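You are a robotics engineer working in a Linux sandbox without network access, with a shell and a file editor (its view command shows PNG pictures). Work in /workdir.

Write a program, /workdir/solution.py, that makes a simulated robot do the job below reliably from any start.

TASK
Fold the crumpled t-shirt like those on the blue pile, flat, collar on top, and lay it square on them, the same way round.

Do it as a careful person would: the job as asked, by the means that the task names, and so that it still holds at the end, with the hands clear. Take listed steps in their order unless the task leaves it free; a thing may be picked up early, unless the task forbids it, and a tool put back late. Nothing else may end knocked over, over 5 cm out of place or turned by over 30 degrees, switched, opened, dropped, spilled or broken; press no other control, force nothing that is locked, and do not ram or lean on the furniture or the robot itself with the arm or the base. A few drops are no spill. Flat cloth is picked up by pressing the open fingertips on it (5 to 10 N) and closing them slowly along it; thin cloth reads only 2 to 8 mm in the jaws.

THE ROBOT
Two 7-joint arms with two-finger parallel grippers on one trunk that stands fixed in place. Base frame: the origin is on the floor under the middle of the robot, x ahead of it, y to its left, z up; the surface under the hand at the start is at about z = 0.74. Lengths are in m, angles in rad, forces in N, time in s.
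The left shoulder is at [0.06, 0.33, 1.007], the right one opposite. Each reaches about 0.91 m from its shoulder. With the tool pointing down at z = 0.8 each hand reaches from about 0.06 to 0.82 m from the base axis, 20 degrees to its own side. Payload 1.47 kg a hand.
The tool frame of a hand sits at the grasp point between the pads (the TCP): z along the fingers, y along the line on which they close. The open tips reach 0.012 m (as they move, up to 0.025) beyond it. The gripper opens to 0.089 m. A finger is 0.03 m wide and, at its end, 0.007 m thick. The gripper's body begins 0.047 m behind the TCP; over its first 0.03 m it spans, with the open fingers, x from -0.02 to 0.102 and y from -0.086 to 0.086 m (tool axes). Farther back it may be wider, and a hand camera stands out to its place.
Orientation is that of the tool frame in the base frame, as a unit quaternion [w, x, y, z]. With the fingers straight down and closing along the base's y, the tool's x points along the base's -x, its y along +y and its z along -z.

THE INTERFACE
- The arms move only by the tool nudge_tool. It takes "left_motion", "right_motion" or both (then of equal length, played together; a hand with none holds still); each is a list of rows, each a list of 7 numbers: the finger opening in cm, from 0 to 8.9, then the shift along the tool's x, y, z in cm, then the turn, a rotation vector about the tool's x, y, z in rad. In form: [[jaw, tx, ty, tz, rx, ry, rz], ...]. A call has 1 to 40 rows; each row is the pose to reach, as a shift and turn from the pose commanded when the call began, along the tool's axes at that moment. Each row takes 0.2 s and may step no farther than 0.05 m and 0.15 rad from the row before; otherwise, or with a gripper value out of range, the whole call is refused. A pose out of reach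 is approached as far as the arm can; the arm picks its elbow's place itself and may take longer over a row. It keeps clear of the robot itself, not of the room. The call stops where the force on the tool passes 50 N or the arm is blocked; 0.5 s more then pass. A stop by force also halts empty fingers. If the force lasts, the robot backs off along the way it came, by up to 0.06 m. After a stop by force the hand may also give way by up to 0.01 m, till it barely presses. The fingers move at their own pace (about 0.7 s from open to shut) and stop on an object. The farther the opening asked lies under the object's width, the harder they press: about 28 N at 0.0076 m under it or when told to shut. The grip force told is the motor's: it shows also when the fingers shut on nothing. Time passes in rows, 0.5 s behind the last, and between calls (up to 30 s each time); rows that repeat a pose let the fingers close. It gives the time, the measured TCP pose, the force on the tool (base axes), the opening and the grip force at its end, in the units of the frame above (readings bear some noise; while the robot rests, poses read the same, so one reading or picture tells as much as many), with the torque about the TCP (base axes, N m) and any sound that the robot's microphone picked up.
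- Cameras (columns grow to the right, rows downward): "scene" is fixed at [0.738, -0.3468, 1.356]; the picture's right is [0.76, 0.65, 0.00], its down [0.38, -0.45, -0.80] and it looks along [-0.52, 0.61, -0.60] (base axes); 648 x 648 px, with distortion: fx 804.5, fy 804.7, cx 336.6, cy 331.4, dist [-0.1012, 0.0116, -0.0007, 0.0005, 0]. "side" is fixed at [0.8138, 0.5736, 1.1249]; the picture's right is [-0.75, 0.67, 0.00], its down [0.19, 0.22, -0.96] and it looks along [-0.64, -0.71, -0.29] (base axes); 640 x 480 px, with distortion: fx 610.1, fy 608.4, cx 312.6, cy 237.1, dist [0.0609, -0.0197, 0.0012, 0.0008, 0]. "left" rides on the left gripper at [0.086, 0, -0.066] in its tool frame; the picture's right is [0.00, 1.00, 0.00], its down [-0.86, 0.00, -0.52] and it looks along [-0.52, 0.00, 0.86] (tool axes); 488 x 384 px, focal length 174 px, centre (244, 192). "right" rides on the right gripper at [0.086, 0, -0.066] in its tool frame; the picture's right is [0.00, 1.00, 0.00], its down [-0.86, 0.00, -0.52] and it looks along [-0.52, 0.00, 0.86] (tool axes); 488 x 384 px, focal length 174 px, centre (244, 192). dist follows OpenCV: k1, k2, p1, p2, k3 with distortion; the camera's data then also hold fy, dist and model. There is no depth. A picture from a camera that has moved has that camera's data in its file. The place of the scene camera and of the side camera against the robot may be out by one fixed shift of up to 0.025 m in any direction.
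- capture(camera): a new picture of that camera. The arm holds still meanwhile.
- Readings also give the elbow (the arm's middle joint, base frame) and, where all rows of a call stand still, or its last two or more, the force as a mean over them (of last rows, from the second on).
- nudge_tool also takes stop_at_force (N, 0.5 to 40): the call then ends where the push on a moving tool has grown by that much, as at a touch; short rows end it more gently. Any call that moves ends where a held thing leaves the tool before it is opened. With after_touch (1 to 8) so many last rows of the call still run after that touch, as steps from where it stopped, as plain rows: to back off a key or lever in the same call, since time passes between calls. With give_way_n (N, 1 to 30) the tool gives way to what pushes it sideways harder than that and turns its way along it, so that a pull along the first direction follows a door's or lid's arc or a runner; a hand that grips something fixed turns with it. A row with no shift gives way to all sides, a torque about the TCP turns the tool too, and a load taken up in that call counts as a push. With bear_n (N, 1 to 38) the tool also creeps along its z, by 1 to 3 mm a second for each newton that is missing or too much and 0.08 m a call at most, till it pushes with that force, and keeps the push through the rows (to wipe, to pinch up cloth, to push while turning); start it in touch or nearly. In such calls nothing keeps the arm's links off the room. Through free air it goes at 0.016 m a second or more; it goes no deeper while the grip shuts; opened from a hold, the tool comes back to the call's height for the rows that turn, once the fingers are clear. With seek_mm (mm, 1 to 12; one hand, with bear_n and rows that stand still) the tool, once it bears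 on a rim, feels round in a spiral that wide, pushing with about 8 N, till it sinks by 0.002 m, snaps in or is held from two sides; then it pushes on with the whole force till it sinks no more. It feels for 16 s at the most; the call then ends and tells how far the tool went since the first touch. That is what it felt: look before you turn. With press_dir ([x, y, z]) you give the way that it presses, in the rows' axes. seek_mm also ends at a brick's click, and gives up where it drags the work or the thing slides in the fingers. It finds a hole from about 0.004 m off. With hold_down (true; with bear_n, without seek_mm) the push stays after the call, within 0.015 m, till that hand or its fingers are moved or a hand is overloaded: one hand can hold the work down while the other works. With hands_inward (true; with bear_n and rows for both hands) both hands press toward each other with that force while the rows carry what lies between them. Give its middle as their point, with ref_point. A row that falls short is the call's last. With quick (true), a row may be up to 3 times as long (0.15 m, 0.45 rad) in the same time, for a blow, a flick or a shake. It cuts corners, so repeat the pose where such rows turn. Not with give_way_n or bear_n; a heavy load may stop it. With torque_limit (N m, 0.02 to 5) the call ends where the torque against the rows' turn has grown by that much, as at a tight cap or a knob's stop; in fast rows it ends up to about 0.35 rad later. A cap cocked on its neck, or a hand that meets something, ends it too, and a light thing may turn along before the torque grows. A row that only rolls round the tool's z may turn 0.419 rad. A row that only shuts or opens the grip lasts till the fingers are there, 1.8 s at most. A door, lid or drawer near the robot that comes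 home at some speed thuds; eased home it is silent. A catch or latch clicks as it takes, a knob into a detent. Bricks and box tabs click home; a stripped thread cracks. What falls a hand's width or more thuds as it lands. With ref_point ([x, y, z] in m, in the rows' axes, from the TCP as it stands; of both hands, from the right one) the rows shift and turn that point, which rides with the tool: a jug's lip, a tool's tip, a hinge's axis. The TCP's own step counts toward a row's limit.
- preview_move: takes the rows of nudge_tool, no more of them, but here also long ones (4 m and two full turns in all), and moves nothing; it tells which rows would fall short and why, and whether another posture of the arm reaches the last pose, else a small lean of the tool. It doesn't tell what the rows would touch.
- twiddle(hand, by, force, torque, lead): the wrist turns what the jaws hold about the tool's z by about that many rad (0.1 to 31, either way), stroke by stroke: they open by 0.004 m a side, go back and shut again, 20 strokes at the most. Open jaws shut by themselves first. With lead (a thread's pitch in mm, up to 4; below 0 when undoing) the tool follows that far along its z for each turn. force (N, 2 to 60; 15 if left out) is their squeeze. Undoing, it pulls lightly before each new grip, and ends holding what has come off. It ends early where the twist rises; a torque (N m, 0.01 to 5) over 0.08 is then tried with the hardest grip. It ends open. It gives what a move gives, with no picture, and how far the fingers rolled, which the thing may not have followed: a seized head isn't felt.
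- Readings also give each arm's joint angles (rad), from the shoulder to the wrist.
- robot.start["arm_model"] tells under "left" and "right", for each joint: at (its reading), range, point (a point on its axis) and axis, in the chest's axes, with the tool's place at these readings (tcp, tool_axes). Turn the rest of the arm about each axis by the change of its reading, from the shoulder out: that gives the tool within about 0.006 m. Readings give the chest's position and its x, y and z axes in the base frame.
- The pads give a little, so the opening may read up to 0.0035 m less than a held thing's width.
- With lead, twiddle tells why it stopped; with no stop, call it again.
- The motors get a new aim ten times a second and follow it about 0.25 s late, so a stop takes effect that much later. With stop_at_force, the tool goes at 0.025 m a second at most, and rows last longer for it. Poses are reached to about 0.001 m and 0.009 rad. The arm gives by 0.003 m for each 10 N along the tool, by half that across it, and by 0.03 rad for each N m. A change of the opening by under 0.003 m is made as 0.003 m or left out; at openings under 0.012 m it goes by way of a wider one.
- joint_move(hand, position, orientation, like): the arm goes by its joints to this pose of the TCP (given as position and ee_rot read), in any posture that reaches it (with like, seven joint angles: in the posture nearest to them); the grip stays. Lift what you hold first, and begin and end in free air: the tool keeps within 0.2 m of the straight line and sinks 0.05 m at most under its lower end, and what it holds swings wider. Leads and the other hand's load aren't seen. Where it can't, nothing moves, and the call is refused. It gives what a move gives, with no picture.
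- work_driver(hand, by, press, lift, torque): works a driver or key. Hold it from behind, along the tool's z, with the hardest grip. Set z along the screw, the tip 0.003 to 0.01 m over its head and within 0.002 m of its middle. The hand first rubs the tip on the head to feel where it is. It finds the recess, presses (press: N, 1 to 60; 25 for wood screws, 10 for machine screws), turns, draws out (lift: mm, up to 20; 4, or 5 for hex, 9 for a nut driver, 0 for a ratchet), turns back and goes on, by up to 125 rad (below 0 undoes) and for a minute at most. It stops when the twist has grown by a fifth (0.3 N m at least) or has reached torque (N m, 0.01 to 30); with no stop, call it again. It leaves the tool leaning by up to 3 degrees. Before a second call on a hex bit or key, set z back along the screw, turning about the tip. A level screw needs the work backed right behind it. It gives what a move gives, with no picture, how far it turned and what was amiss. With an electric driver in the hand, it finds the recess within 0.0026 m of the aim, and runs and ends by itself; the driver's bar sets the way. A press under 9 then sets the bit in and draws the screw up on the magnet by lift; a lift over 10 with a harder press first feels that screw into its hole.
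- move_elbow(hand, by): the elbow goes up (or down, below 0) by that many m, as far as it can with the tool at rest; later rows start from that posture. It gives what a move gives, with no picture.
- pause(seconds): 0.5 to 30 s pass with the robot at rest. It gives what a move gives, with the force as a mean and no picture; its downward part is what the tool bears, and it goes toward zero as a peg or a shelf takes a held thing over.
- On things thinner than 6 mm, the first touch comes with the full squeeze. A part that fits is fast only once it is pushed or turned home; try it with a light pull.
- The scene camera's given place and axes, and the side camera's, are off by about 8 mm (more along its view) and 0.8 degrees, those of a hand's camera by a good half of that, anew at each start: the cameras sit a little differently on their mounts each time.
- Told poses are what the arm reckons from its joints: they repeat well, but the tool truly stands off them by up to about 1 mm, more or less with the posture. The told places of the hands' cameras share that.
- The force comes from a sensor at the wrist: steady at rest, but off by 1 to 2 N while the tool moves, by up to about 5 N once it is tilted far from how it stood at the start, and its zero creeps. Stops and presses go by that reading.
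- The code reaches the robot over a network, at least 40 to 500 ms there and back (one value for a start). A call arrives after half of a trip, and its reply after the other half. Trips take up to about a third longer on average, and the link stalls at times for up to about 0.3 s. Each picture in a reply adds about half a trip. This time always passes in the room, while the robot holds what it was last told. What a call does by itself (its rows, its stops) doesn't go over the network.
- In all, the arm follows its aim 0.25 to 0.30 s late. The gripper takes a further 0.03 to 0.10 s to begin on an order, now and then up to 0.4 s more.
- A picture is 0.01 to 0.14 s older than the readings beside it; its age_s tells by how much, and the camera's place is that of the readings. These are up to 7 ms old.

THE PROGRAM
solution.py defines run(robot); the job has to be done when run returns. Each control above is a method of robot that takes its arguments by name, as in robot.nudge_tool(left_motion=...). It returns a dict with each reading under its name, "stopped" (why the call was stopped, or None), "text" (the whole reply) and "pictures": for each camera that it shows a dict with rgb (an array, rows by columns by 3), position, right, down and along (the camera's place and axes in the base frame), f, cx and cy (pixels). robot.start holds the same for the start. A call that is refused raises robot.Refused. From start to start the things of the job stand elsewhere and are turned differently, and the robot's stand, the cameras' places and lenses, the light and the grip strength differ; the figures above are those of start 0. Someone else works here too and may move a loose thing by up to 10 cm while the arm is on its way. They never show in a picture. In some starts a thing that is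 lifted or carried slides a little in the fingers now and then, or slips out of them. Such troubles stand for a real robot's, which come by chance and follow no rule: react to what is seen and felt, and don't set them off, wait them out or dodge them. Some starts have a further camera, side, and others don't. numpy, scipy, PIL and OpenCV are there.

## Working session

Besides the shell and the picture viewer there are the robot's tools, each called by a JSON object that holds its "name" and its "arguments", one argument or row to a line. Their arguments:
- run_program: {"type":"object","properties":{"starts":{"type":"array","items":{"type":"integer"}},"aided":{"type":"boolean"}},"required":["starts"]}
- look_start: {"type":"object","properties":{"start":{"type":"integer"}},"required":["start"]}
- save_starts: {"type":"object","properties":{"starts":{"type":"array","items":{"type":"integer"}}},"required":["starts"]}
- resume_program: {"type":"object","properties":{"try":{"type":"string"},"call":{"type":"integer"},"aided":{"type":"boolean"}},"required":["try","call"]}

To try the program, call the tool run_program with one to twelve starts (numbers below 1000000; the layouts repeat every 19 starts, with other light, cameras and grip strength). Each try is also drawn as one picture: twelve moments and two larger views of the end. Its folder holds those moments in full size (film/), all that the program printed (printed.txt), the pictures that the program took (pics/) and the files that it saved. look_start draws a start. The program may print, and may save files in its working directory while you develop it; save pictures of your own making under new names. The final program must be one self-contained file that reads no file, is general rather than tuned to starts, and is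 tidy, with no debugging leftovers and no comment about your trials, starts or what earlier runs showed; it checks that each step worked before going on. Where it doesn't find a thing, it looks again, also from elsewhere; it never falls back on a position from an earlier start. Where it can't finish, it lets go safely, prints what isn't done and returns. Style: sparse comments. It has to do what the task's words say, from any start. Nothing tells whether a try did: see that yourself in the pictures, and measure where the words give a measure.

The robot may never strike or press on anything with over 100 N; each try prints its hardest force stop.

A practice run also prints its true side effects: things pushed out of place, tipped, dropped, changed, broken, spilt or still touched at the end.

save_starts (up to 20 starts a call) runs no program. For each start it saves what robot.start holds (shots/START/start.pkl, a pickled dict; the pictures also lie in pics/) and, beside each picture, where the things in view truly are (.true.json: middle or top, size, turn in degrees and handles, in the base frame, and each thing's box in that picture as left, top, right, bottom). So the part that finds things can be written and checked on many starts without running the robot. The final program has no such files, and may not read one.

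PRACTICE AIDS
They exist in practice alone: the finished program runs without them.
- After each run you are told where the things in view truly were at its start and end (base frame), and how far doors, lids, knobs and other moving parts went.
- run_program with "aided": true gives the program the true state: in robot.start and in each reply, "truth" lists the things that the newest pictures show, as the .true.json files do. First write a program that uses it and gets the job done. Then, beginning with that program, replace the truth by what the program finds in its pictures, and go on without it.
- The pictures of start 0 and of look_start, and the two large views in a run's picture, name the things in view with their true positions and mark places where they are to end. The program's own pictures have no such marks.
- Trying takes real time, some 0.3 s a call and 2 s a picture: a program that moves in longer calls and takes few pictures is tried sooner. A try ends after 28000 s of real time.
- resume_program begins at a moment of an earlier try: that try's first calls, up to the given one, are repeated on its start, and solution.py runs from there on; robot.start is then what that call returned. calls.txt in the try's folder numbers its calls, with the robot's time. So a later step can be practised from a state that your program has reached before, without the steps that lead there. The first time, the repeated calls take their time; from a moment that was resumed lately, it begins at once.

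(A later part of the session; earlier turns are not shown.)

View /workdir/runs/003_start0/film.png

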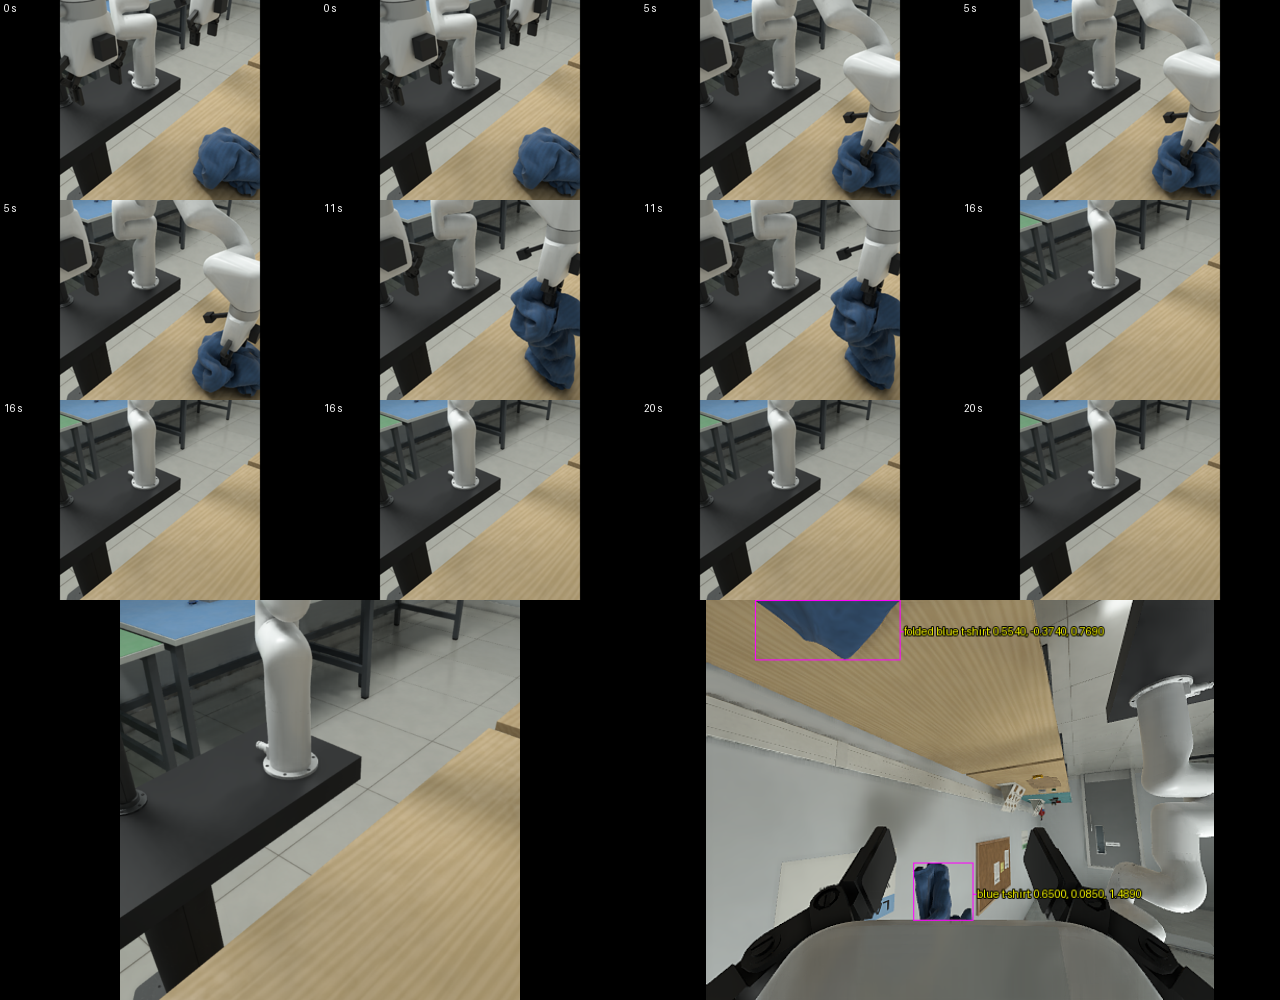

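{"name": "save_starts", "arguments": {
  "starts": [19,38,57,76,95,114,133,20,39,28,36]
}}

```text
shots/19: start.pkl, pics/000_scene.true.json, pics/000_right.true.json, pics/000_left.true.json, pics/000_side.true.json
shots/38: start.pkl, pics/000_scene.true.json, pics/000_right.true.json, pics/000_left.true.json, pics/000_side.true.json
shots/57: start.pkl, pics/000_scene.true.json, pics/000_right.true.json, pics/000_left.true.json, pics/000_side.true.json
shots/76: start.pkl, pics/000_scene.true.json, pics/000_right.true.json, pics/000_left.true.json, pics/000_side.true.json
shots/95: start.pkl, pics/000_scene.true.json, pics/000_right.true.json, pics/000_left.true.json, pics/000_side.true.json
shots/114: start.pkl, pics/000_scene.true.json, pics/000_right.true.json, pics/000_left.true.json, pics/000_side.true.json
shots/133: start.pkl, pics/000_scene.true.json, pics/000_right.true.json, pics/000_left.true.json, pics/000_side.true.json
shots/20: start.pkl, pics/000_scene.true.json, pics/000_right.true.json, pics/000_left.true.json, pics/000_side.true.json
shots/39: start.pkl, pics/000_scene.true.json, pics/000_right.true.json, pics/000_left.true.json, pics/000_side.true.json
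shots/28: start.pkl, pics/000_scene.true.json, pics/000_right.true.json, pics/000_left.true.json, pics/000_side.true.json
shots/36: start.pkl, pics/000_scene.true.json, pics/000_right.true.json, pics/000_left.true.json, pics/000_side.true.json
```

```bash
cd /workdir; for i in 0 19 38 57 76 95 114 133 1 20 39 9 28 17 36; do python3 - <<EOF
import json,pickle,glob
s=pickle.load(open('shots/$i/start.pkl','rb'))
print($i, s['left_position'], s['right_position'], list(s['pictures']), s['pictures']['scene']['position'], s['pictures']['left']['rgb'].mean().round(3))
seen={}
for f in glob.glob('shots/$i/pics/*.true.json'):
    d=json.load(open(f))
    for t in d['things']:
        seen[str((t['name'],t['centre'],t.get('own_corners')))]=1
for k in seen: print('   ',k)
EOF
done; ps aux | head -20
```

```text
0 [0.3802, 0.2643, 1.0669] [0.3721, -0.1221, 1.0746] ['scene', 'right', 'left', 'side'] [ 0.738  -0.3468  1.356 ] 126.55
    ('blue t-shirt', [0.582, 0.138, 0.787], [[0.658, 0.099, 0.741], [0.637, 0.147, 0.741], [0.549, 0.258, 0.741], [0.653, 0.21, 0.741]])
    ('folded blue t-shirt', [0.554, -0.374, 0.769], None)
    ('folded blue t-shirt', [0.571, -0.369, 0.749], None)
19 [0.4106, 0.2977, 1.0597] [0.3745, -0.1139, 1.0652] ['scene', 'right', 'left', 'side'] [0.089  0.3727 1.4371] 95.654
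    ('blue t-shirt', [0.582, 0.138, 0.787], [[0.658, 0.099, 0.741], [0.637, 0.147, 0.741], [0.549, 0.258, 0.741], [0.653, 0.21, 0.741]])
    ('folded blue t-shirt', [0.554, -0.374, 0.769], None)
    ('folded blue t-shirt', [0.571, -0.369, 0.749], None)
38 [0.3935, 0.2438, 1.1173] [0.3845, -0.0754, 1.1235] ['scene', 'right', 'left', 'side'] [0.8042 0.1587 1.4914] 87.396
    ('blue t-shirt', [0.582, 0.138, 0.787], [[0.658, 0.099, 0.741], [0.638, 0.146, 0.741], [0.549, 0.258, 0.741], [0.653, 0.21, 0.741]])
57 [0.4247, 0.324, 1.0173] [0.3857, -0.0687, 1.1036] ['scene', 'right', 'left', 'side'] [ 0.8568 -0.0777  1.4323] 101.001
    ('blue t-shirt', [0.582, 0.138, 0.787], [[0.658, 0.099, 0.741], [0.637, 0.147, 0.741], [0.549, 0.258, 0.741], [0.653, 0.21, 0.741]])
76 [0.407, 0.2207, 1.0703] [0.4974, -0.0834, 1.0626] ['scene', 'right', 'left', 'side'] [0.8609 0.4457 1.277 ] 106.269
    ('blue t-shirt', [0.582, 0.138, 0.787], [[0.658, 0.099, 0.741], [0.637, 0.147, 0.741], [0.549, 0.258, 0.741], [0.653, 0.21, 0.741]])
    ('folded blue t-shirt', [0.554, -0.374, 0.769], None)
    ('folded blue t-shirt', [0.571, -0.369, 0.749], None)
95 [0.3886, 0.2507, 1.0537] [0.3855, -0.0717, 1.06] ['scene', 'right', 'left', 'side'] [0.6875 0.465  1.4208] 106.018
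    ('blue t-shirt', [0.582, 0.138, 0.787], [[0.658, 0.099, 0.741], [0.638, 0.146, 0.741], [0.549, 0.258, 0.741], [0.653, 0.21, 0.741]])
114 [0.4527, 0.346, 1.0505] [0.3738, -0.117, 1.1065] ['scene', 'right', 'left', 'side'] [0.1079 0.5973 1.3375] 110.287
    ('blue t-shirt', [0.582, 0.138, 0.787], [[0.658, 0.099, 0.741], [0.637, 0.147, 0.741], [0.549, 0.258, 0.741], [0.653, 0.21, 0.741]])
133 [0.3922, 0.2451, 1.0503] [0.3771, -0.1042, 1.1115] ['scene', 'right', 'left', 'side'] [ 0.8389 -0.0954  1.4497] 117.765
    ('blue t-shirt', [0.582, 0.138, 0.787], [[0.658, 0.099, 0.741], [0.638, 0.146, 0.741], [0.549, 0.258, 0.741], [0.653, 0.21, 0.741]])
1 [0.3894, 0.3705, 1.0485] [0.4626, 0.0177, 1.0371] ['scene', 'right', 'left', 'side'] [0.7312 0.3988 1.4278] 120.786
    ('blue t-shirt', [0.471, 0.232, 0.787], [[0.555, 0.217, 0.741], [0.522, 0.257, 0.741], [0.405, 0.338, 0.741], [0.519, 0.322, 0.741]])
    ('folded blue t-shirt', [0.454, -0.274, 0.769], None)
    ('folded blue t-shirt', [0.471, -0.269, 0.749], None)
20 [0.4362, 0.5004, 1.0679] [0.4626, -0.015, 1.0368] ['scene', 'right', 'left', 'side'] [0.1544 0.8028 1.353 ] 107.198
    ('blue t-shirt', [0.472, 0.232, 0.787], [[0.555, 0.217, 0.741], [0.522, 0.257, 0.741], [0.405, 0.338, 0.741], [0.519, 0.322, 0.741]])
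    ('folded blue t-shirt', [0.454, -0.274, 0.769], None)
    ('folded blue t-shirt', [0.471, -0.269, 0.749], None)
39 [0.4038, 0.3495, 1.0465] [0.4623, -0.0233, 1.0912] ['scene', 'right', 'left', 'side'] [ 0.6704 -0.2801  1.3444] 104.494
    ('blue t-shirt', [0.472, 0.232, 0.787], [[0.555, 0.217, 0.741], [0.522, 0.257, 0.741], [0.405, 0.338, 0.741], [0.519, 0.322, 0.741]])
    ('folded blue t-shirt', [0.454, -0.274, 0.769], None)
    ('folded blue t-shirt', [0.471, -0.269, 0.749], None)
9 [0.4566, -0.0758, 1.0393] [0.3551, -0.5339, 1.119] ['scene', 'right', 'left', 'side'] [ 0.7706 -0.2627  1.5085] 92.129
    ('blue t-shirt', [0.436, -0.358, 0.787], [[0.517, -0.383, 0.741], [0.489, -0.34, 0.741], [0.383, -0.245, 0.741], [0.494, -0.275, 0.741]])
    ('folded blue t-shirt', [0.454, -0.774, 0.769], None)
    ('folded blue t-shirt', [0.471, -0.769, 0.749], None)
28 [0.391, -0.026, 1.0966] [0.3816, -0.5147, 1.09] ['scene', 'right', 'left', 'side'] [ 0.7435 -0.7107  1.3248] 112.768
    ('blue t-shirt', [0.436, -0.358, 0.787], [[0.517, -0.383, 0.741], [0.489, -0.34, 0.741], [0.383, -0.245, 0.741], [0.494, -0.275, 0.741]])
    ('folded blue t-shirt', [0.454, -0.774, 0.769], None)
    ('folded blue t-shirt', [0.471, -0.769, 0.749], None)
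17 [0.3441, 0.5138, 1.0803] [0.3869, 0.0615, 1.0574] ['scene', 'right', 'left', 'side'] [0.7507 0.4058 1.4791] 106.412
    ('blue t-shirt', [0.349, 0.5, 0.787], [[0.402, 0.433, 0.741], [0.403, 0.485, 0.741], [0.369, 0.623, 0.741], [0.443, 0.536, 0.741]])
    ('folded blue t-shirt', [0.404, -0.024, 0.769], None)
    ('folded blue t-shirt', [0.421, -0.019, 0.749], None)
36 [0.3278, 0.4852, 1.02] [0.3852, 0.072, 1.0852] ['scene', 'right', 'left', 'side'] [ 0.6388 -0.0466  1.4732] 103.556
    ('blue t-shirt', [0.349, 0.5, 0.787], [[0.402, 0.433, 0.741], [0.403, 0.485, 0.741], [0.369, 0.623, 0.741], [0.443, 0.536, 0.741]])
    ('folded blue t-shirt', [0.404, -0.024, 0.769], None)
    ('folded blue t-shirt', [0.421, -0.019, 0.749], None)
USER       PID %CPU %MEM    VSZ   RSS TTY      STAT START   TIME COMMAND
root         1  0.3  0.3  65588 13688 ?        S<Ll 18:17   0:03 /process_api --firecracker-init --addr 0.0.0.0:2024 --max-ws-buffer-size 32768 --block-local-connections --log-vsock-port 5002 --control-vsock-port 5001 --listen-vsock-port 2024 --tcp-readiness-only --auth-required
root         2  0.0  0.0      0     0 ?        S    18:17   0:00 [kthreadd]
root         3  0.0  0.0      0     0 ?        S    18:17   0:00 [pool_workqueue_release]
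root         4  0.0  0.0      0     0 ?        I<   18:17   0:00 [kworker/R-rcu_gp]
root         5  0.0  0.0      0     0 ?        I<   18:17   0:00 [kworker/R-sync_wq]
root         6  0.0  0.0      0     0 ?        I<   18:17   0:00 [kworker/R-kvfree_rcu_reclaim]
root         7  0.0  0.0      0     0 ?        I<   18:17   0:00 [kworker/R-slub_flushwq]
root         8  0.0  0.0      0     0 ?        I<   18:17   0:00 [kworker/R-netns]
root        10  0.0  0.0      0     0 ?        I<   18:17   0:00 [kworker/0:0H-kblockd]
root        13  0.0  0.0      0     0 ?        I<   18:17   0:00 [kworker/R-mm_percpu_wq]
root        14  0.0  0.0      0     0 ?        S    18:17   0:00 [ksoftirqd/0]
root        15  0.0  0.0      0     0 ?        I    18:17   0:00 [rcu_preempt]
root        16  0.0  0.0      0     0 ?        S    18:17   0:00 [rcu_exp_par_gp_kthread_worker/0]
root        17  0.0  0.0      0     0 ?        S    18:17   0:00 [rcu_exp_gp_kthread_worker]
root        18  0.0  0.0      0     0 ?        S    18:17   0:00 [migration/0]
root        19  0.0  0.0      0     0 ?        I<   18:17   0:00 [kworker/R-vmap_drain]
root        20  0.0  0.0      0     0 ?        I<   18:17   0:00 [kworker/R-vmap_drain_helpers]
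root        21  0.0  0.0      0     0 ?        S    18:17   0:00 [cpuhp/0]
root        22  0.0  0.0      0     0 ?        S    18:17   0:00 [cpuhp/1]
```

```bash
cd /workdir; cat > src/base0.py <<'EOF'
import time, pickle
import numpy as np
import cv2
from scipy.spatial.transform import Rotation as Rot

HANDS = ("left", "right")
OUT = np.diag([1.0, -1.0, -1.0])
SIDE = {"left": 1.0, "right": -1.0}

def Rz(a): return np.array([[np.cos(a), -np.sin(a), 0], [np.sin(a), np.cos(a), 0], [0, 0, 1]])
def Ry(a): return np.array([[np.cos(a), 0, np.sin(a)], [0, 1, 0], [-np.sin(a), 0, np.cos(a)]])
def Rx(a): return np.array([[1, 0, 0], [0, np.cos(a), -np.sin(a)], [0, np.sin(a), np.cos(a)]])
def tool(yaw=0.0, tilt=0.0, roll=0.0):
    return Rz(yaw) @ Ry(-tilt) @ OUT @ Rz(roll)
def rotvec(R): return Rot.from_matrix(R).as_rotvec()
def turn(v): return Rot.from_rotvec(v).as_matrix()

class Arm:
    def __init__(s, start, hand):
        m = start["arm_model"][hand]
        chest = np.array(start["chest position"])
        s.at, s.lim = np.array(m["at"]), np.array(m["range"])
        s.point, s.axis = np.array(m["point"]) + chest, np.array(m["axis"])
        s.axis /= np.linalg.norm(s.axis, axis=1)[:, None]
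        s.tcp, s.axes = np.array(m["tcp"]) + chest, np.array(m["tool_axes"]).T
        s.shoulder = s.point[0]
        s.sign = s.axis[0, 2]
    def fk(s, q):
        T = turn(s.axis * (q - s.at)[:, None])
        R, t = np.eye(3), np.zeros(3)
        P, A = np.empty((7, 3)), np.empty((7, 3))
        for i in range(7):
            P[i], A[i] = R @ s.point[i] + t, R @ s.axis[i]
            R = R @ T[i]
            t = P[i] - R @ s.point[i]
        return R @ s.tcp + t, R @ s.axes, P, A
    def ik(s, p, R, q=None, n=40):
        if q is None:
            d = p - 0.25 * R[:, 2] - s.shoulder
            q = np.array([s.sign * np.arctan2(d[1], d[0]), 0.0, 0, 1.6, 0, 1.0, 0])
        q = np.array(q, float)
        for k in range(n):
            p1, R1, P, A = s.fk(q)
            e = np.r_[p - p1, 0.3 * rotvec(R @ R1.T)]
            err = np.linalg.norm(e)
            if err < 5e-4 and k > 3: break
            J = np.vstack([np.cross(A, p1 - P).T, 0.3 * A.T])
            Ji = J.T @ np.linalg.inv(J @ J.T + (1e-4 + 0.02*err) * np.eye(6))
            dq = Ji @ e
            if k < n - 10: dq += (np.eye(7) - Ji @ J) @ np.array([0, 0, -0.3 * q[2], 0, 0, 0, 0])
            q = np.clip(q + dq * min(1, 0.5 / (np.abs(dq).max()+1e-9)), s.lim[:, 0] + 0.08, s.lim[:, 1] - 0.08)
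        return q, err

class Bot:
    def __init__(s, robot):
        s.r = robot
        s.st = robot.start
        st0 = robot.start if "arm_model" in robot.start else pickle.load(open('/workdir/shots/0/start.pkl','rb'))
        s.arm = {h: Arm(st0, h) for h in HANDS}
        s.jaw = {h: (8.9 if s.st[h + "_opening"] > 0.08 else (0.0 if s.st[h+"_grasp_force"]>3 else 100*s.st[h + "_opening"])) for h in HANDS}
        s.truth = None; s.note(s.st)
    def note(s, r):
        for t in r.get("truth") or []:
            if t['name']=='blue t-shirt': s.truth = t
    def pos(s, h): return np.array(s.st[h + "_position"], float)
    def rot(s, h):
        w, x, y, z = s.st[h + "_ee_rot"]
        return Rot.from_quat([x, y, z, w]).as_matrix()
    def rows(s, h, poses):
        p0, R0 = s.pos(h), s.rot(h)
        return [[float(j), *(100 * R0.T @ (p - p0)).tolist(), *Rot.from_matrix(R0.T @ R).as_rotvec().tolist()] for p, R, j in poses]
    def play(s, paths, **kw):
        n = len(next(iter(paths.values())))
        for i in range(0, n, 40):
            t=time.time()
            s.st = s.r.nudge_tool(**{h + "_motion": s.rows(h, p[i:i + 40]) for h, p in paths.items()}, **kw)
            for h, p in paths.items(): s.jaw[h] = p[i:i + 40][-1][2]
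            s.show(time.time()-t, paths)
            if s.st["stopped"]: break
        return s.st
    def show(s, dt, hs):
        s.note(s.st)
        print(f"t={s.st['time']} real={dt:.1f} stop={s.st['stopped']}")
        for h in hs: print("   ", h, s.st[h+"_position"], s.st[h+"_contact_force"], s.st[h+"_opening"], s.st[h+"_grasp_force"], s.st[h+"_joint angles"])
        for t in s.st.get('truth') or []:
            if t['name']=='blue t-shirt': print("    truth", t['own_corners'], t['neck'], t['lies_open'], t['top_z'])
    def go(s, step=0.045, rate=0.14, hold=0, opts={}, **goals):
        n = 1; G = {}
        for h, g in goals.items():
            g = list(g) + [None] * (3 - len(g))
            p = s.pos(h) if g[0] is None else np.array(g[0], float)
            R = s.rot(h) if g[1] is None else g[1]
            j = s.jaw[h] if g[2] is None else g[2]
            rv = Rot.from_matrix(s.rot(h).T @ R).as_rotvec()
            n = max(n, int(np.ceil(np.linalg.norm(p - s.pos(h)) / step)), int(np.ceil(np.linalg.norm(rv) / rate)))
            G[h] = p, rv, j
        paths = {h: [(s.pos(h) + (p - s.pos(h)) * min(k,n) / n, s.rot(h) @ Rot.from_rotvec(rv * min(k,n) / n).as_matrix(), j) for k in range(1, n + 1+hold)] for h, (p, rv, j) in G.items()}
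        return s.play(paths, **opts)
    def fast(s, **goals): return s.go(step=0.12, rate=0.4, opts=dict(quick=True), **goals)
    def jump(s, h, p, R):
        p=np.array(p,float)
        q, err = s.arm[h].ik(p, R)
        x,y,z,w = Rot.from_matrix(R).as_quat()
        t=time.time(); print('jump', h, p, q.round(2), round(err,4))
        s.st = s.r.joint_move(hand=h, position=p.tolist(), orientation=[w,x,y,z], like=q.tolist())
        s.show(time.time()-t,[h])
    def shot(s, cam, tag=None):
        t=time.time()
        r = s.r.capture(camera=cam); s.note(r)
        print(f"capture {cam} real={time.time()-t:.1f}")
        for t in r.get('truth') or []:
            if t['name']=='blue t-shirt': print("    truth", t['own_corners'], t['neck'], t['lies_open'], t['top_z'])
        return r["pictures"][cam]
EOF
python3 - <<'EOF'
exec(open('src/base0.py').read())
np.set_printoptions(precision=2,suppress=True)
s=pickle.load(open('shots/0/start.pkl','rb'))
for h in HANDS:
    a=Arm(s,h); print(h,a.sign)
    t=time.time()
    for p,R in [([0.55,0.25,0.76],tool(0,0)),([0.5,0.1,1.6],tool(-0.5,1.57)),([0.55,0.1,1.7],tool(-0.5,1.57)),([0.55,0.1,1.7],tool(-0.5,1.9)),([0.55,0.1,1.75],tool(-0.5,2.2)),([0.4,-0.3,1.2],tool(1.2,1.57,1.57)),([0.4,-0.3,1.2],tool(1.2,1.57,-1.57)),([0.5,-0.2,1.3],tool(0.5,0.54))]:
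        q,e=a.ik(np.array(p),R); print(p,q,round(e,4))
    print(time.time()-t)
EOF
```

```text
left -1.0
[0.55, 0.25, 0.76] [ 0.16  0.43  0.    2.14 -0.    0.58  0.16] 0.0
[0.5, 0.1, 1.6] [ 0.49 -0.26 -0.01  1.37  0.05  0.46 -0.04] 0.0
[0.55, 0.1, 1.7] [ 0.36  0.4   0.19  0.18 -0.06  0.97 -0.03] 0.0361
[0.55, 0.1, 1.7] [ 0.46  0.15 -0.02  0.8   0.21  0.29 -0.18] 0.0001
[0.55, 0.1, 1.75] [ 0.38  0.37  0.17  0.55  0.09  0.03 -0.16] 0.014
[0.4, -0.3, 1.2] [ 1.39  1.06  0.17  0.62 -1.83  2.36 -0.01] 0.1843
[0.4, -0.3, 1.2] [ 1.43  1.38  0.02  0.05 -1.81  2.26 -2.97] 0.1929
[0.5, -0.2, 1.3] [ 1.13  0.84 -0.3   0.15 -0.34  1.88  1.23] 0.1066
0.036228179931640625
right 1.0
[0.55, 0.25, 0.76] [ 0.87  1.51 -0.    0.19  0.    1.4   0.87] 0.0319
[0.5, 0.1, 1.6] [ 1.17  0.69  0.04  0.22 -1.68  1.53  0.91] 0.0991
[0.55, 0.1, 1.7] [ 1.04  0.74 -0.15  0.03 -1.41  1.27  0.78] 0.165
[0.55, 0.1, 1.7] [ 1.    0.7  -0.18  0.18 -1.61  1.12  0.94] 0.1321
[0.55, 0.1, 1.75] [ 0.9   0.79  0.19  0.03 -2.19  0.92  0.98] 0.1297
[0.4, -0.3, 1.2] [-0.58 -0.49 -0.14  2.45  1.38  1.85 -0.41] 0.0
[0.4, -0.3, 1.2] [ 1.08 -1.73 -1.02  2.59 -0.11  0.74 -2.49] 0.0002
[0.5, -0.2, 1.3] [ 0.22 -0.3  -0.    1.58  0.15  1.34 -0.28] 0.0
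0.03926992416381836
```

```bash
cd /workdir; cat src/base0.py > solution.py; cat >> solution.py <<'EOF'

def pinch(b,h,p,R,bear=6):
    p=np.array(p,float)
    b.go(**{h:([p[0],p[1],0.765],R,5.0)})
    P=b.pos(h)
    b.play({h:[(P,R,j) for j in (5,5,4,3,2,1,0,0)]},bear_n=bear)
    print(b.st['text'])
def shake(b,h,d,n=3):
    P,R=b.pos(h),b.rot(h); d=np.array(d,float)
    path=[]
    for i in range(n): path+=[(P+d,R,0),(P+d,R,0),(P,R,0),(P,R,0)]
    b.play({h:path},quick=True)
def run(robot):
    print('wall',time.time()%100000)
    b = Bot(robot)
    v={0.3802:'A',0.4106:'B',0.3935:'C',0.4247:'D'}[robot.start['left_position'][0]]
    b.jump('left',[0.55,0.25,0.95],tool())
    if v!='D':
        b.jump('right',[0.45,-0.38,1.2],tool(1.3,1.57,1.57))
    else:
        b.jump('right',[0.55,0.0,0.95],tool(0,0))
    if v in 'AC':
        pinch(b,'left',[0.553,0.245,0.74],tool(0,0,1.57) if 0 else tool())
    if v=='B':
        b.go(left=([0.59,0.14,0.90],tool(),4.0))
        b.go(left=([0.59,0.14,0.853],tool(),4.0))
        b.go(left=(None,None,0),hold=1)
    if v=='D':
        b.go(left=([0.553,0.25,0.80],tool(0,0,1.57),5),right=([0.55,0.04,0.84],tool(0,0,1.57),5))
        b.go(left=([0.553,0.25,0.762],),right=([0.55,0.04,0.775],))
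        b.go(left=(None,None,0),right=(None,None,0),hold=1)
        b.go(left=([0.553,0.35,1.1],tool(0,0.3,1.57)),right=([0.55,-0.05,1.1],tool(0,0.3,1.57)))
        b.shot('side')
        b.go(left=([0.553,0.45,0.9],),right=([0.55,-0.05,0.9],))
        b.go(left=(None,None,8.9),right=(None,None,8.9),hold=1)
        b.fast(left=([0.5,0.45,1.2],tool(0,0.2)),right=([0.5,-0.05,1.2],tool(0,0.2)))
        b.shot('left'); b.shot('right')
        t=time.time(); robot.pause(seconds=2); print('pause',time.time()-t)
        t=time.time(); robot.pause(seconds=2); print('pause',time.time()-t)
    else:
        b.go(left=([0.55,0.2,1.05],tool(-0.3,0.3)))
        b.fast(left=([0.55,0.12,1.65],tool(-0.4,1.7)))
        b.shot('right')
        if v in 'BC':
            shake(b,'left',[0,0,-0.14])
            b.shot('right')
        if v=='A':
            b.go(left=([0.55,0.65,0.82],tool(0.3,0.3)))
            b.go(left=(None,None,8.9),hold=1)
            b.fast(left=([0.5,0.4,1.25],tool(0,0.2)))
            b.shot('left')
            t=time.time(); robot.pause(seconds=2); print('pause',time.time()-t)
    print('wall',time.time()%100000)
EOF
```

```text
(no output)
```

{"name": "run_program", "arguments": {
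  "starts": [0,19,38,57],
  "aided": true
}}

```text
start 0: the program ran to its end; ended at 30 s after 12 calls; force stops 0; side effects: none; picture: runs/005_start0/film.png
truly, at the start (base frame, m): blue t-shirt middle [0.582, 0.138, 0.787], its own corners (two of the hem, then the upper outer ends) [[0.658, 0.099, 0.741], [0.637, 0.147, 0.741], [0.549, 0.258, 0.741], [0.653, 0.21, 0.741]], the middle of its top edge [0.602, 0.146, 0.838], 12% lying open; folded blue t-shirt middle [0.554, -0.374, 0.769], turned -89.0 degrees; folded blue t-shirt middle [0.571, -0.369, 0.749], turned -91.0 degrees
truly, at the end (base frame, m): blue t-shirt middle [0.583, 0.425, 0.767], its own corners (two of the hem, then the upper outer ends) [[0.572, 0.199, 0.744], [0.606, 0.418, 0.742], [0.567, 0.658, 0.757], [0.627, 0.215, 0.749]], the middle of its top edge [0.487, 0.414, 0.742], 23% lying open; folded blue t-shirt middle [0.554, -0.374, 0.769], turned -89.0 degrees
t_mean force: [0.1, -1.1, 6.05]
left_moment: [-0.12, 0.05, 0.0]
left_opening: 0.0043
left_grasp_force: 20.2
left_joint angles: [0.159, 0.419, 0.012, 2.124, -0.003, 0.59, 0.173]
left_elbow: [0.2249, 0.303, 1.253]
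right_position: [0.4499, -0.3796, 1.2003]
right_ee_rot: [0.701, -0.701, 0.094, -0.095]
right_contact_force: [-0.3, 0.4, -1.1]
right_mean force: [-0.24, 0.41, -0.99]
right_moment: [0.16, -0.04, -0.07]
right_opening: 0.0887
right_grasp_force: 0.0
right_joint angles: [-0.653, -0.079, -0.145, 2.066, 1.328, 2.047, -0.476]
right_elbow: [0.0781, -0.3539, 1.3031]
left joints allow a turn about the tool's z of: [3.84, -3.491]
chest position: [-0.0001, -0.0002, 1.0069]
chest axes: [[1.0, 0.0, 0.0001], [0.0, 1.0, 0.0001], [-0.0001, -0.0001, 1.0]]
t=14.7 real=24.6 stop=None
    left [0.5507, 0.1992, 1.047] [-0.1, -0.1, -0.2] 0.0043 20.1 [0.188, -0.126, 0.065, 2.04, 0.021, 0.935, -0.052]
    truth [[0.658, 0.099, 0.741], [0.638, 0.147, 0.741], [0.549, 0.2, 1.025], [0.653, 0.211, 0.741]] [0.607, 0.15, 0.897] 0.11 1.046
t=17.0 real=24.2 stop=None
    left [0.5479, 0.1194, 1.6501] [-0.5, 0.2, -1.4] 0.0043 20.0 [0.222, -0.038, 0.178, 1.075, 0.005, 0.407, -0.002]
    truth [[0.56, 0.069, 0.926], [0.574, 0.16, 1.156], [0.568, 0.111, 1.645], [0.634, 0.046, 1.006]] [0.469, 0.049, 1.326] 0.08 1.689
capture right real=2.8
    truth [[0.581, 0.096, 0.923], [0.613, 0.179, 1.157], [0.57, 0.111, 1.643], [0.639, 0.048, 1.004]] [0.488, 0.128, 1.317] 0.08 1.687
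t=22.8 real=44.3 stop=None
    left [0.5496, 0.6477, 0.8169] [0.0, 0.3, -0.1] 0.0043 19.8 [-0.019, 0.511, -0.592, 2.004, 0.747, 0.513, -0.834]
    truth [[0.572, 0.199, 0.744], [0.606, 0.418, 0.742], [0.548, 0.648, 0.795], [0.627, 0.215, 0.749]] [0.487, 0.414, 0.742] 0.23 0.838
t=24.5 real=12.3 stop=None
    left [0.5506, 0.648, 0.8177] [0.4, -0.1, 0.5] 0.0887 0.1 [-0.021, 0.511, -0.592, 2.0, 0.747, 0.517, -0.833]
    truth [[0.572, 0.199, 0.744], [0.606, 0.418, 0.742], [0.568, 0.65, 0.764], [0.627, 0.215, 0.749]] [0.487, 0.414, 0.742] 0.23 0.838
t=26.3 real=10.8 stop=None
    left [0.5015, 0.3998, 1.2496] [0.4, -0.1, -0.5] 0.0887 0.0 [0.48, -0.145, -0.562, 1.4, -0.066, 1.662, -0.091]
    truth [[0.572, 0.199, 0.744], [0.606, 0.418, 0.742], [0.567, 0.658, 0.757], [0.627, 0.215, 0.749]] [0.487, 0.414, 0.742] 0.23 0.838
capture left real=1.5
    truth [[0.572, 0.199, 0.744], [0.606, 0.418, 0.742], [0.567, 0.658, 0.757], [0.627, 0.215, 0.749]] [0.487, 0.414, 0.742] 0.23 0.838
pause 1.9133296012878418
wall 10299.49512553215

start 19: the program ran to its end; ended at 24 s after 10 calls; force stops 0; side effects: lab shirt is still touched; picture: runs/005_start19/film.png
truly, at the start (base frame, m): blue t-shirt middle [0.582, 0.138, 0.787], its own corners (two of the hem, then the upper outer ends) [[0.658, 0.099, 0.741], [0.637, 0.147, 0.741], [0.549, 0.258, 0.741], [0.653, 0.21, 0.741]], the middle of its top edge [0.602, 0.146, 0.838], 12% lying open; folded blue t-shirt middle [0.554, -0.374, 0.769], turned -89.0 degrees; folded blue t-shirt middle [0.571, -0.369, 0.749], turned -91.0 degrees
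truly, at the end (base frame, m): blue t-shirt middle [0.587, 0.106, 1.379], its own corners (two of the hem, then the upper outer ends) [[0.553, 0.092, 1.01], [0.624, 0.116, 1.171], [0.587, 0.167, 1.457], [0.654, 0.174, 1.311]], the middle of its top edge [0.567, 0.111, 1.663], 7% lying open; folded blue t-shirt middle [0.554, -0.374, 0.769], turned -89.0 degrees
 1.967, 0.002, 1.072, 0.162]
    truth [[0.658, 0.099, 0.741], [0.637, 0.147, 0.741], [0.549, 0.258, 0.741], [0.653, 0.21, 0.741]] [0.602, 0.146, 0.838] 0.12 0.869
jump right [ 0.45 -0.38  1.2 ] [-0.7  -0.08 -0.1   2.07  1.33  2.05 -0.48] 0.0001
t=6.8 real=2.8 stop=None
    right [0.4499, -0.3804, 1.2001] [-0.3, -0.3, 0.0] 0.0888 0.0 [-0.637, -0.082, -0.162, 2.07, 1.328, 2.04, -0.471]
    truth [[0.658, 0.099, 0.741], [0.637, 0.147, 0.741], [0.549, 0.258, 0.741], [0.653, 0.21, 0.741]] [0.602, 0.146, 0.838] 0.12 0.869
t=8.1 real=3.1 stop=None
    left [0.5908, 0.1407, 0.9001] [0.8, 0.2, 0.1] 0.04 0.0 [0.274, 0.377, 0.079, 1.745, -0.035, 1.028, 0.368]
    truth [[0.658, 0.099, 0.741], [0.637, 0.147, 0.741], [0.549, 0.258, 0.741], [0.653, 0.21, 0.741]] [0.602, 0.146, 0.838] 0.12 0.869
t=9.1 real=7.4 stop=None
    left [0.5896, 0.1392, 0.8532] [0.2, 0.0, 0.3] 0.04 0.2 [0.274, 0.429, 0.079, 1.812, -0.038, 0.899, 0.372]
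    truth [[0.658, 0.099, 0.741], [0.638, 0.147, 0.741], [0.549, 0.258, 0.741], [0.653, 0.21, 0.741]] [0.599, 0.151, 0.836] 0.12 0.856
t=15.0 real=58.7 stop=None
    left [0.5891, 0.1395, 0.8525] [0.1, 0.1, 0.3] 0.0032 10.1 [0.274, 0.431, 0.079, 1.813, -0.037, 0.897, 0.37]
    truth [[0.658, 0.099, 0.741], [0.638, 0.147, 0.741], [0.549, 0.258, 0.741], [0.653, 0.21, 0.741]] [0.598, 0.139, 0.835] 0.12 0.856
t=16.8 real=17.9 stop=None
    left [0.5495, 0.2002, 1.0503] [1.1, 0.2, -0.8] 0.0032 10.5 [0.188, -0.14, 0.061, 2.053, 0.03, 0.923, -0.063]
    truth [[0.658, 0.099, 0.741], [0.638, 0.147, 0.741], [0.588, 0.25, 0.845], [0.653, 0.212, 0.741]] [0.563, 0.196, 1.037] 0.11 1.044
t=18.7 real=16.2 stop=None
    left [0.5487, 0.1184, 1.6509] [0.8, -0.2, 0.2] 0.0032 9.8 [0.223, -0.026, 0.178, 1.049, 0.005, 0.426, 0.0]
    truth [[0.651, 0.039, 1.051], [0.629, 0.111, 1.176], [0.602, 0.172, 1.463], [0.685, 0.116, 1.377]] [0.565, 0.111, 1.663] 0.08 1.678
capture right real=1.7
    truth [[0.649, 0.026, 1.049], [0.632, 0.122, 1.175], [0.6, 0.173, 1.462], [0.679, 0.124, 1.372]] [0.566, 0.111, 1.662] 0.08 1.677
t=23.3 real=30.6 stop=None
    left [0.5505, 0.1178, 1.6495] [1.2, 0.2, 0.0] 0.0028 9.5 [0.199, -0.028, 0.201, 1.063, 0.009, 0.41, -0.002]
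    truth [[0.554, 0.094, 1.011], [0.625, 0.115, 1.171], [0.588, 0.166, 1.456], [0.655, 0.171, 1.311]] [0.566, 0.111, 1.663] 0.07 1.667
capture right real=2.6
    truth [[0.555, 0.094, 1.01], [0.627, 0.113, 1.171], [0.588, 0.167, 1.457], [0.655, 0.171, 1.311]] [0.566, 0.111, 1.663] 0.07 1.667
wall 10267.220471143723

start 38: the program ran to its end; ended at 20 s after 9 calls; force stops 0; side effects: lab shirt is still touched; picture: runs/005_start38/film.png
truly, at the start (base frame, m): blue t-shirt middle [0.582, 0.138, 0.787], its own corners (two of the hem, then the upper outer ends) [[0.658, 0.099, 0.741], [0.638, 0.146, 0.741], [0.549, 0.258, 0.741], [0.653, 0.21, 0.741]], the middle of its top edge [0.602, 0.145, 0.838], 12% lying open
truly, at the end (base frame, m): blue t-shirt middle [0.585, 0.107, 1.275], its own corners (two of the hem, then the upper outer ends) [[0.57, 0.101, 0.926], [0.56, 0.189, 1.16], [0.566, 0.113, 1.658], [0.641, 0.061, 1.007]], the middle of its top edge [0.477, 0.077, 1.321], 8% lying open; folded blue t-shirt middle [0.554, -0.374, 0.769], turned -89.0 degrees
0.7 [0.164, 0.419, 0.005, 2.128, 0.005, 0.595, 0.162]
    truth [[0.658, 0.099, 0.741], [0.638, 0.146, 0.741], [0.551, 0.261, 0.741], [0.653, 0.21, 0.741]] [0.599, 0.154, 0.833] 0.12 0.867
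t=12.1 real=40.4 stop=None
    left [0.5533, 0.244, 0.7673] [-0.1, -1.0, 6.2] 0.0041 27.9 [0.173, 0.417, 0.0, 2.128, -0.002, 0.592, 0.18]
    truth [[0.658, 0.099, 0.741], [0.638, 0.146, 0.741], [0.557, 0.245, 0.75], [0.653, 0.21, 0.741]] [0.599, 0.159, 0.832] 0.12 0.866
time: 12.1
left_position: [0.5533, 0.244, 0.7673]
left_ee_rot: [0.0, 1.0, 0.003, 0.003]
left_contact_force: [-0.1, -1.0, 6.2]
left_mean force: [-0.12, -1.1, 6.22]
left_moment: [-0.03, 0.0, 0.0]
left_opening: 0.0041
left_grasp_force: 27.9
left_joint angles: [0.173, 0.417, 0.0, 2.128, -0.002, 0.592, 0.18]
left_elbow: [0.2241, 0.3009, 1.254]
right_position: [0.4497, -0.3802, 1.2001]
right_ee_rot: [-0.7, 0.701, -0.095, 0.097]
right_contact_force: [-0.2, -0.2, 0.2]
right_mean force: [-0.2, -0.28, 0.22]
right_moment: [-0.05, 0.01, -0.01]
right_opening: 0.0887
right_grasp_force: 0.1
right_joint angles: [-0.548, -0.082, -0.248, 2.068, 1.323, 2.037, -0.475]
right_elbow: [0.076, -0.355, 1.3029]
left joints allow a turn about the tool's z of: [3.84, -3.491]
chest position: [-0.0001, -0.0002, 1.0068]
chest axes: [[1.0, 0.0, 0.0001], [0.0, 1.0, 0.0001], [-0.0001, -0.0001, 1.0]]
t=14.1 real=21.4 stop=None
    left [0.5501, 0.1999, 1.0466] [0.5, -1.0, -0.5] 0.0041 27.9 [0.199, -0.126, 0.052, 2.04, 0.023, 0.939, -0.059]
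    truth [[0.658, 0.099, 0.741], [0.638, 0.146, 0.741], [0.559, 0.198, 1.031], [0.653, 0.21, 0.741]] [0.605, 0.151, 0.895] 0.11 1.049
t=15.9 real=18.9 stop=None
    left [0.5471, 0.1201, 1.6524] [0.1, -5.0, 0.0] 0.0041 27.9 [0.229, -0.037, 0.171, 1.066, 0.003, 0.407, 0.002]
    truth [[0.536, 0.065, 0.934], [0.519, 0.196, 1.166], [0.563, 0.114, 1.659], [0.622, 0.095, 1.006]] [0.512, 0.018, 1.327] 0.07 1.681
capture right real=1.5
    truth [[0.546, 0.048, 0.93], [0.514, 0.191, 1.164], [0.564, 0.113, 1.658], [0.624, 0.083, 1.002]] [0.494, 0.023, 1.326] 0.07 1.681
t=20.3 real=31.2 stop=None
    left [0.5494, 0.1191, 1.6504] [0.6, -4.3, 0.0] 0.0041 27.9 [0.127, -0.033, 0.269, 1.068, 0.009, 0.401, 0.0]
    truth [[0.567, 0.097, 0.926], [0.559, 0.188, 1.16], [0.566, 0.113, 1.658], [0.64, 0.06, 1.007]] [0.477, 0.076, 1.322] 0.08 1.68
capture right real=1.9
    truth [[0.568, 0.1, 0.926], [0.56, 0.188, 1.159], [0.566, 0.113, 1.658], [0.641, 0.061, 1.006]] [0.477, 0.076, 1.321] 0.08 1.68
wall 10253.90226483345

start 57: the program ran to its end; ended at 31 s after 14 calls; force stops 1, the hardest at 110 N; side effects: none; picture: runs/005_start57/film.png
truly, at the start (base frame, m): blue t-shirt middle [0.582, 0.138, 0.787], its own corners (two of the hem, then the upper outer ends) [[0.658, 0.099, 0.741], [0.637, 0.147, 0.741], [0.549, 0.258, 0.741], [0.653, 0.21, 0.741]], the middle of its top edge [0.602, 0.146, 0.838], 12% lying open
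truly, at the end (base frame, m): blue t-shirt middle [0.568, 0.186, 0.769], its own corners (two of the hem, then the upper outer ends) [[0.603, 0.033, 0.741], [0.605, 0.072, 0.741], [0.56, 0.511, 0.751], [0.67, 0.079, 0.741]], the middle of its top edge [0.61, 0.266, 0.753], 24% lying open
.0396, 0.7807] [0.9, -1.5, 7.9] 0.0065 14.0 [0.833, 0.721, -0.236, 1.588, 0.213, 0.846, 2.082]
    truth [[0.658, 0.099, 0.741], [0.639, 0.147, 0.741], [0.555, 0.247, 0.746], [0.649, 0.215, 0.741]] [0.602, 0.118, 0.825] 0.12 0.837
t=20.4 real=30.6 stop=None
    left [0.5525, 0.3343, 1.0939] [-0.6, -24.1, -0.4] 0.0034 25.7 [-0.138, -0.18, 0.105, 1.958, 0.059, 1.08, -1.642]
    right [0.5442, -0.0312, 1.096] [0.9, 24.5, -1.3] 0.0042 25.9 [0.942, 0.11, -0.358, 1.632, -0.113, 1.152, 2.171]
    truth [[0.606, 0.005, 0.744], [0.603, 0.039, 0.741], [0.557, 0.332, 1.073], [0.656, 0.058, 0.741]] [0.572, 0.091, 1.024] 0.13 1.113
capture side real=2.3
    truth [[0.606, 0.005, 0.744], [0.603, 0.039, 0.741], [0.557, 0.332, 1.074], [0.656, 0.058, 0.741]] [0.577, 0.089, 1.024] 0.12 1.118
t=22.4 real=22.3 stop=None
    left [0.5532, 0.4447, 0.9004] [0.0, -35.4, 0.5] 0.0023 26.2 [-0.222, 0.052, -0.035, 2.269, 0.208, 0.572, -2.021]
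    right [0.5497, -0.0434, 0.9073] [0.2, 35.4, -0.8] 0.0023 26.3 [0.874, 0.225, -0.328, 2.053, -0.089, 0.597, 2.164]
    truth [[0.606, 0.005, 0.742], [0.604, 0.039, 0.741], [0.556, 0.404, 0.882], [0.66, 0.059, 0.741]] [0.592, 0.065, 0.815] 0.16 0.898
t=23.1 real=12.5 stop=stopped in row 1 (right hand): the force on the tool passed its limit at 110 N (the readings are from after the stop); the commanded pose is now the measured one
    left [0.5525, 0.4511, 0.901] [0.4, 2.3, -0.1] 0.079 0.1 [-0.223, 0.051, -0.047, 2.269, 0.213, 0.572, -2.025]
    right [0.5489, -0.0177, 0.9188] [2.3, -2.5, -1.1] 0.0422 0.2 [0.89, 0.223, -0.309, 2.033, -0.079, 0.572, 2.164]
    truth [[0.603, 0.033, 0.741], [0.605, 0.072, 0.741], [0.56, 0.511, 0.751], [0.67, 0.079, 0.741]] [0.61, 0.266, 0.753] 0.24 0.855
t=25.4 real=9.1 stop=None
    left [0.5014, 0.4438, 1.198] [0.0, 0.4, 0.2] 0.0889 0.0 [-0.305, -0.161, 0.021, 1.602, 0.059, 1.511, -0.291]
    right [0.4978, -0.0482, 1.2006] [0.0, -0.2, -0.1] 0.0889 0.1 [0.792, 0.089, -0.185, 1.312, -0.089, 1.564, 0.592]
    truth [[0.603, 0.033, 0.741], [0.605, 0.072, 0.741], [0.56, 0.511, 0.751], [0.67, 0.079, 0.741]] [0.61, 0.266, 0.753] 0.24 0.854
capture left real=1.0
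    truth [[0.603, 0.033, 0.741], [0.605, 0.072, 0.741], [0.56, 0.511, 0.751], [0.67, 0.079, 0.741]] [0.61, 0.266, 0.753] 0.24 0.854
capture right real=0.5
    truth [[0.603, 0.033, 0.741], [0.605, 0.072, 0.741], [0.56, 0.511, 0.751], [0.67, 0.079, 0.741]] [0.61, 0.266, 0.753] 0.24 0.854
pause 1.391333818435669
pause 1.962601900100708
wall 10313.893110513687
```

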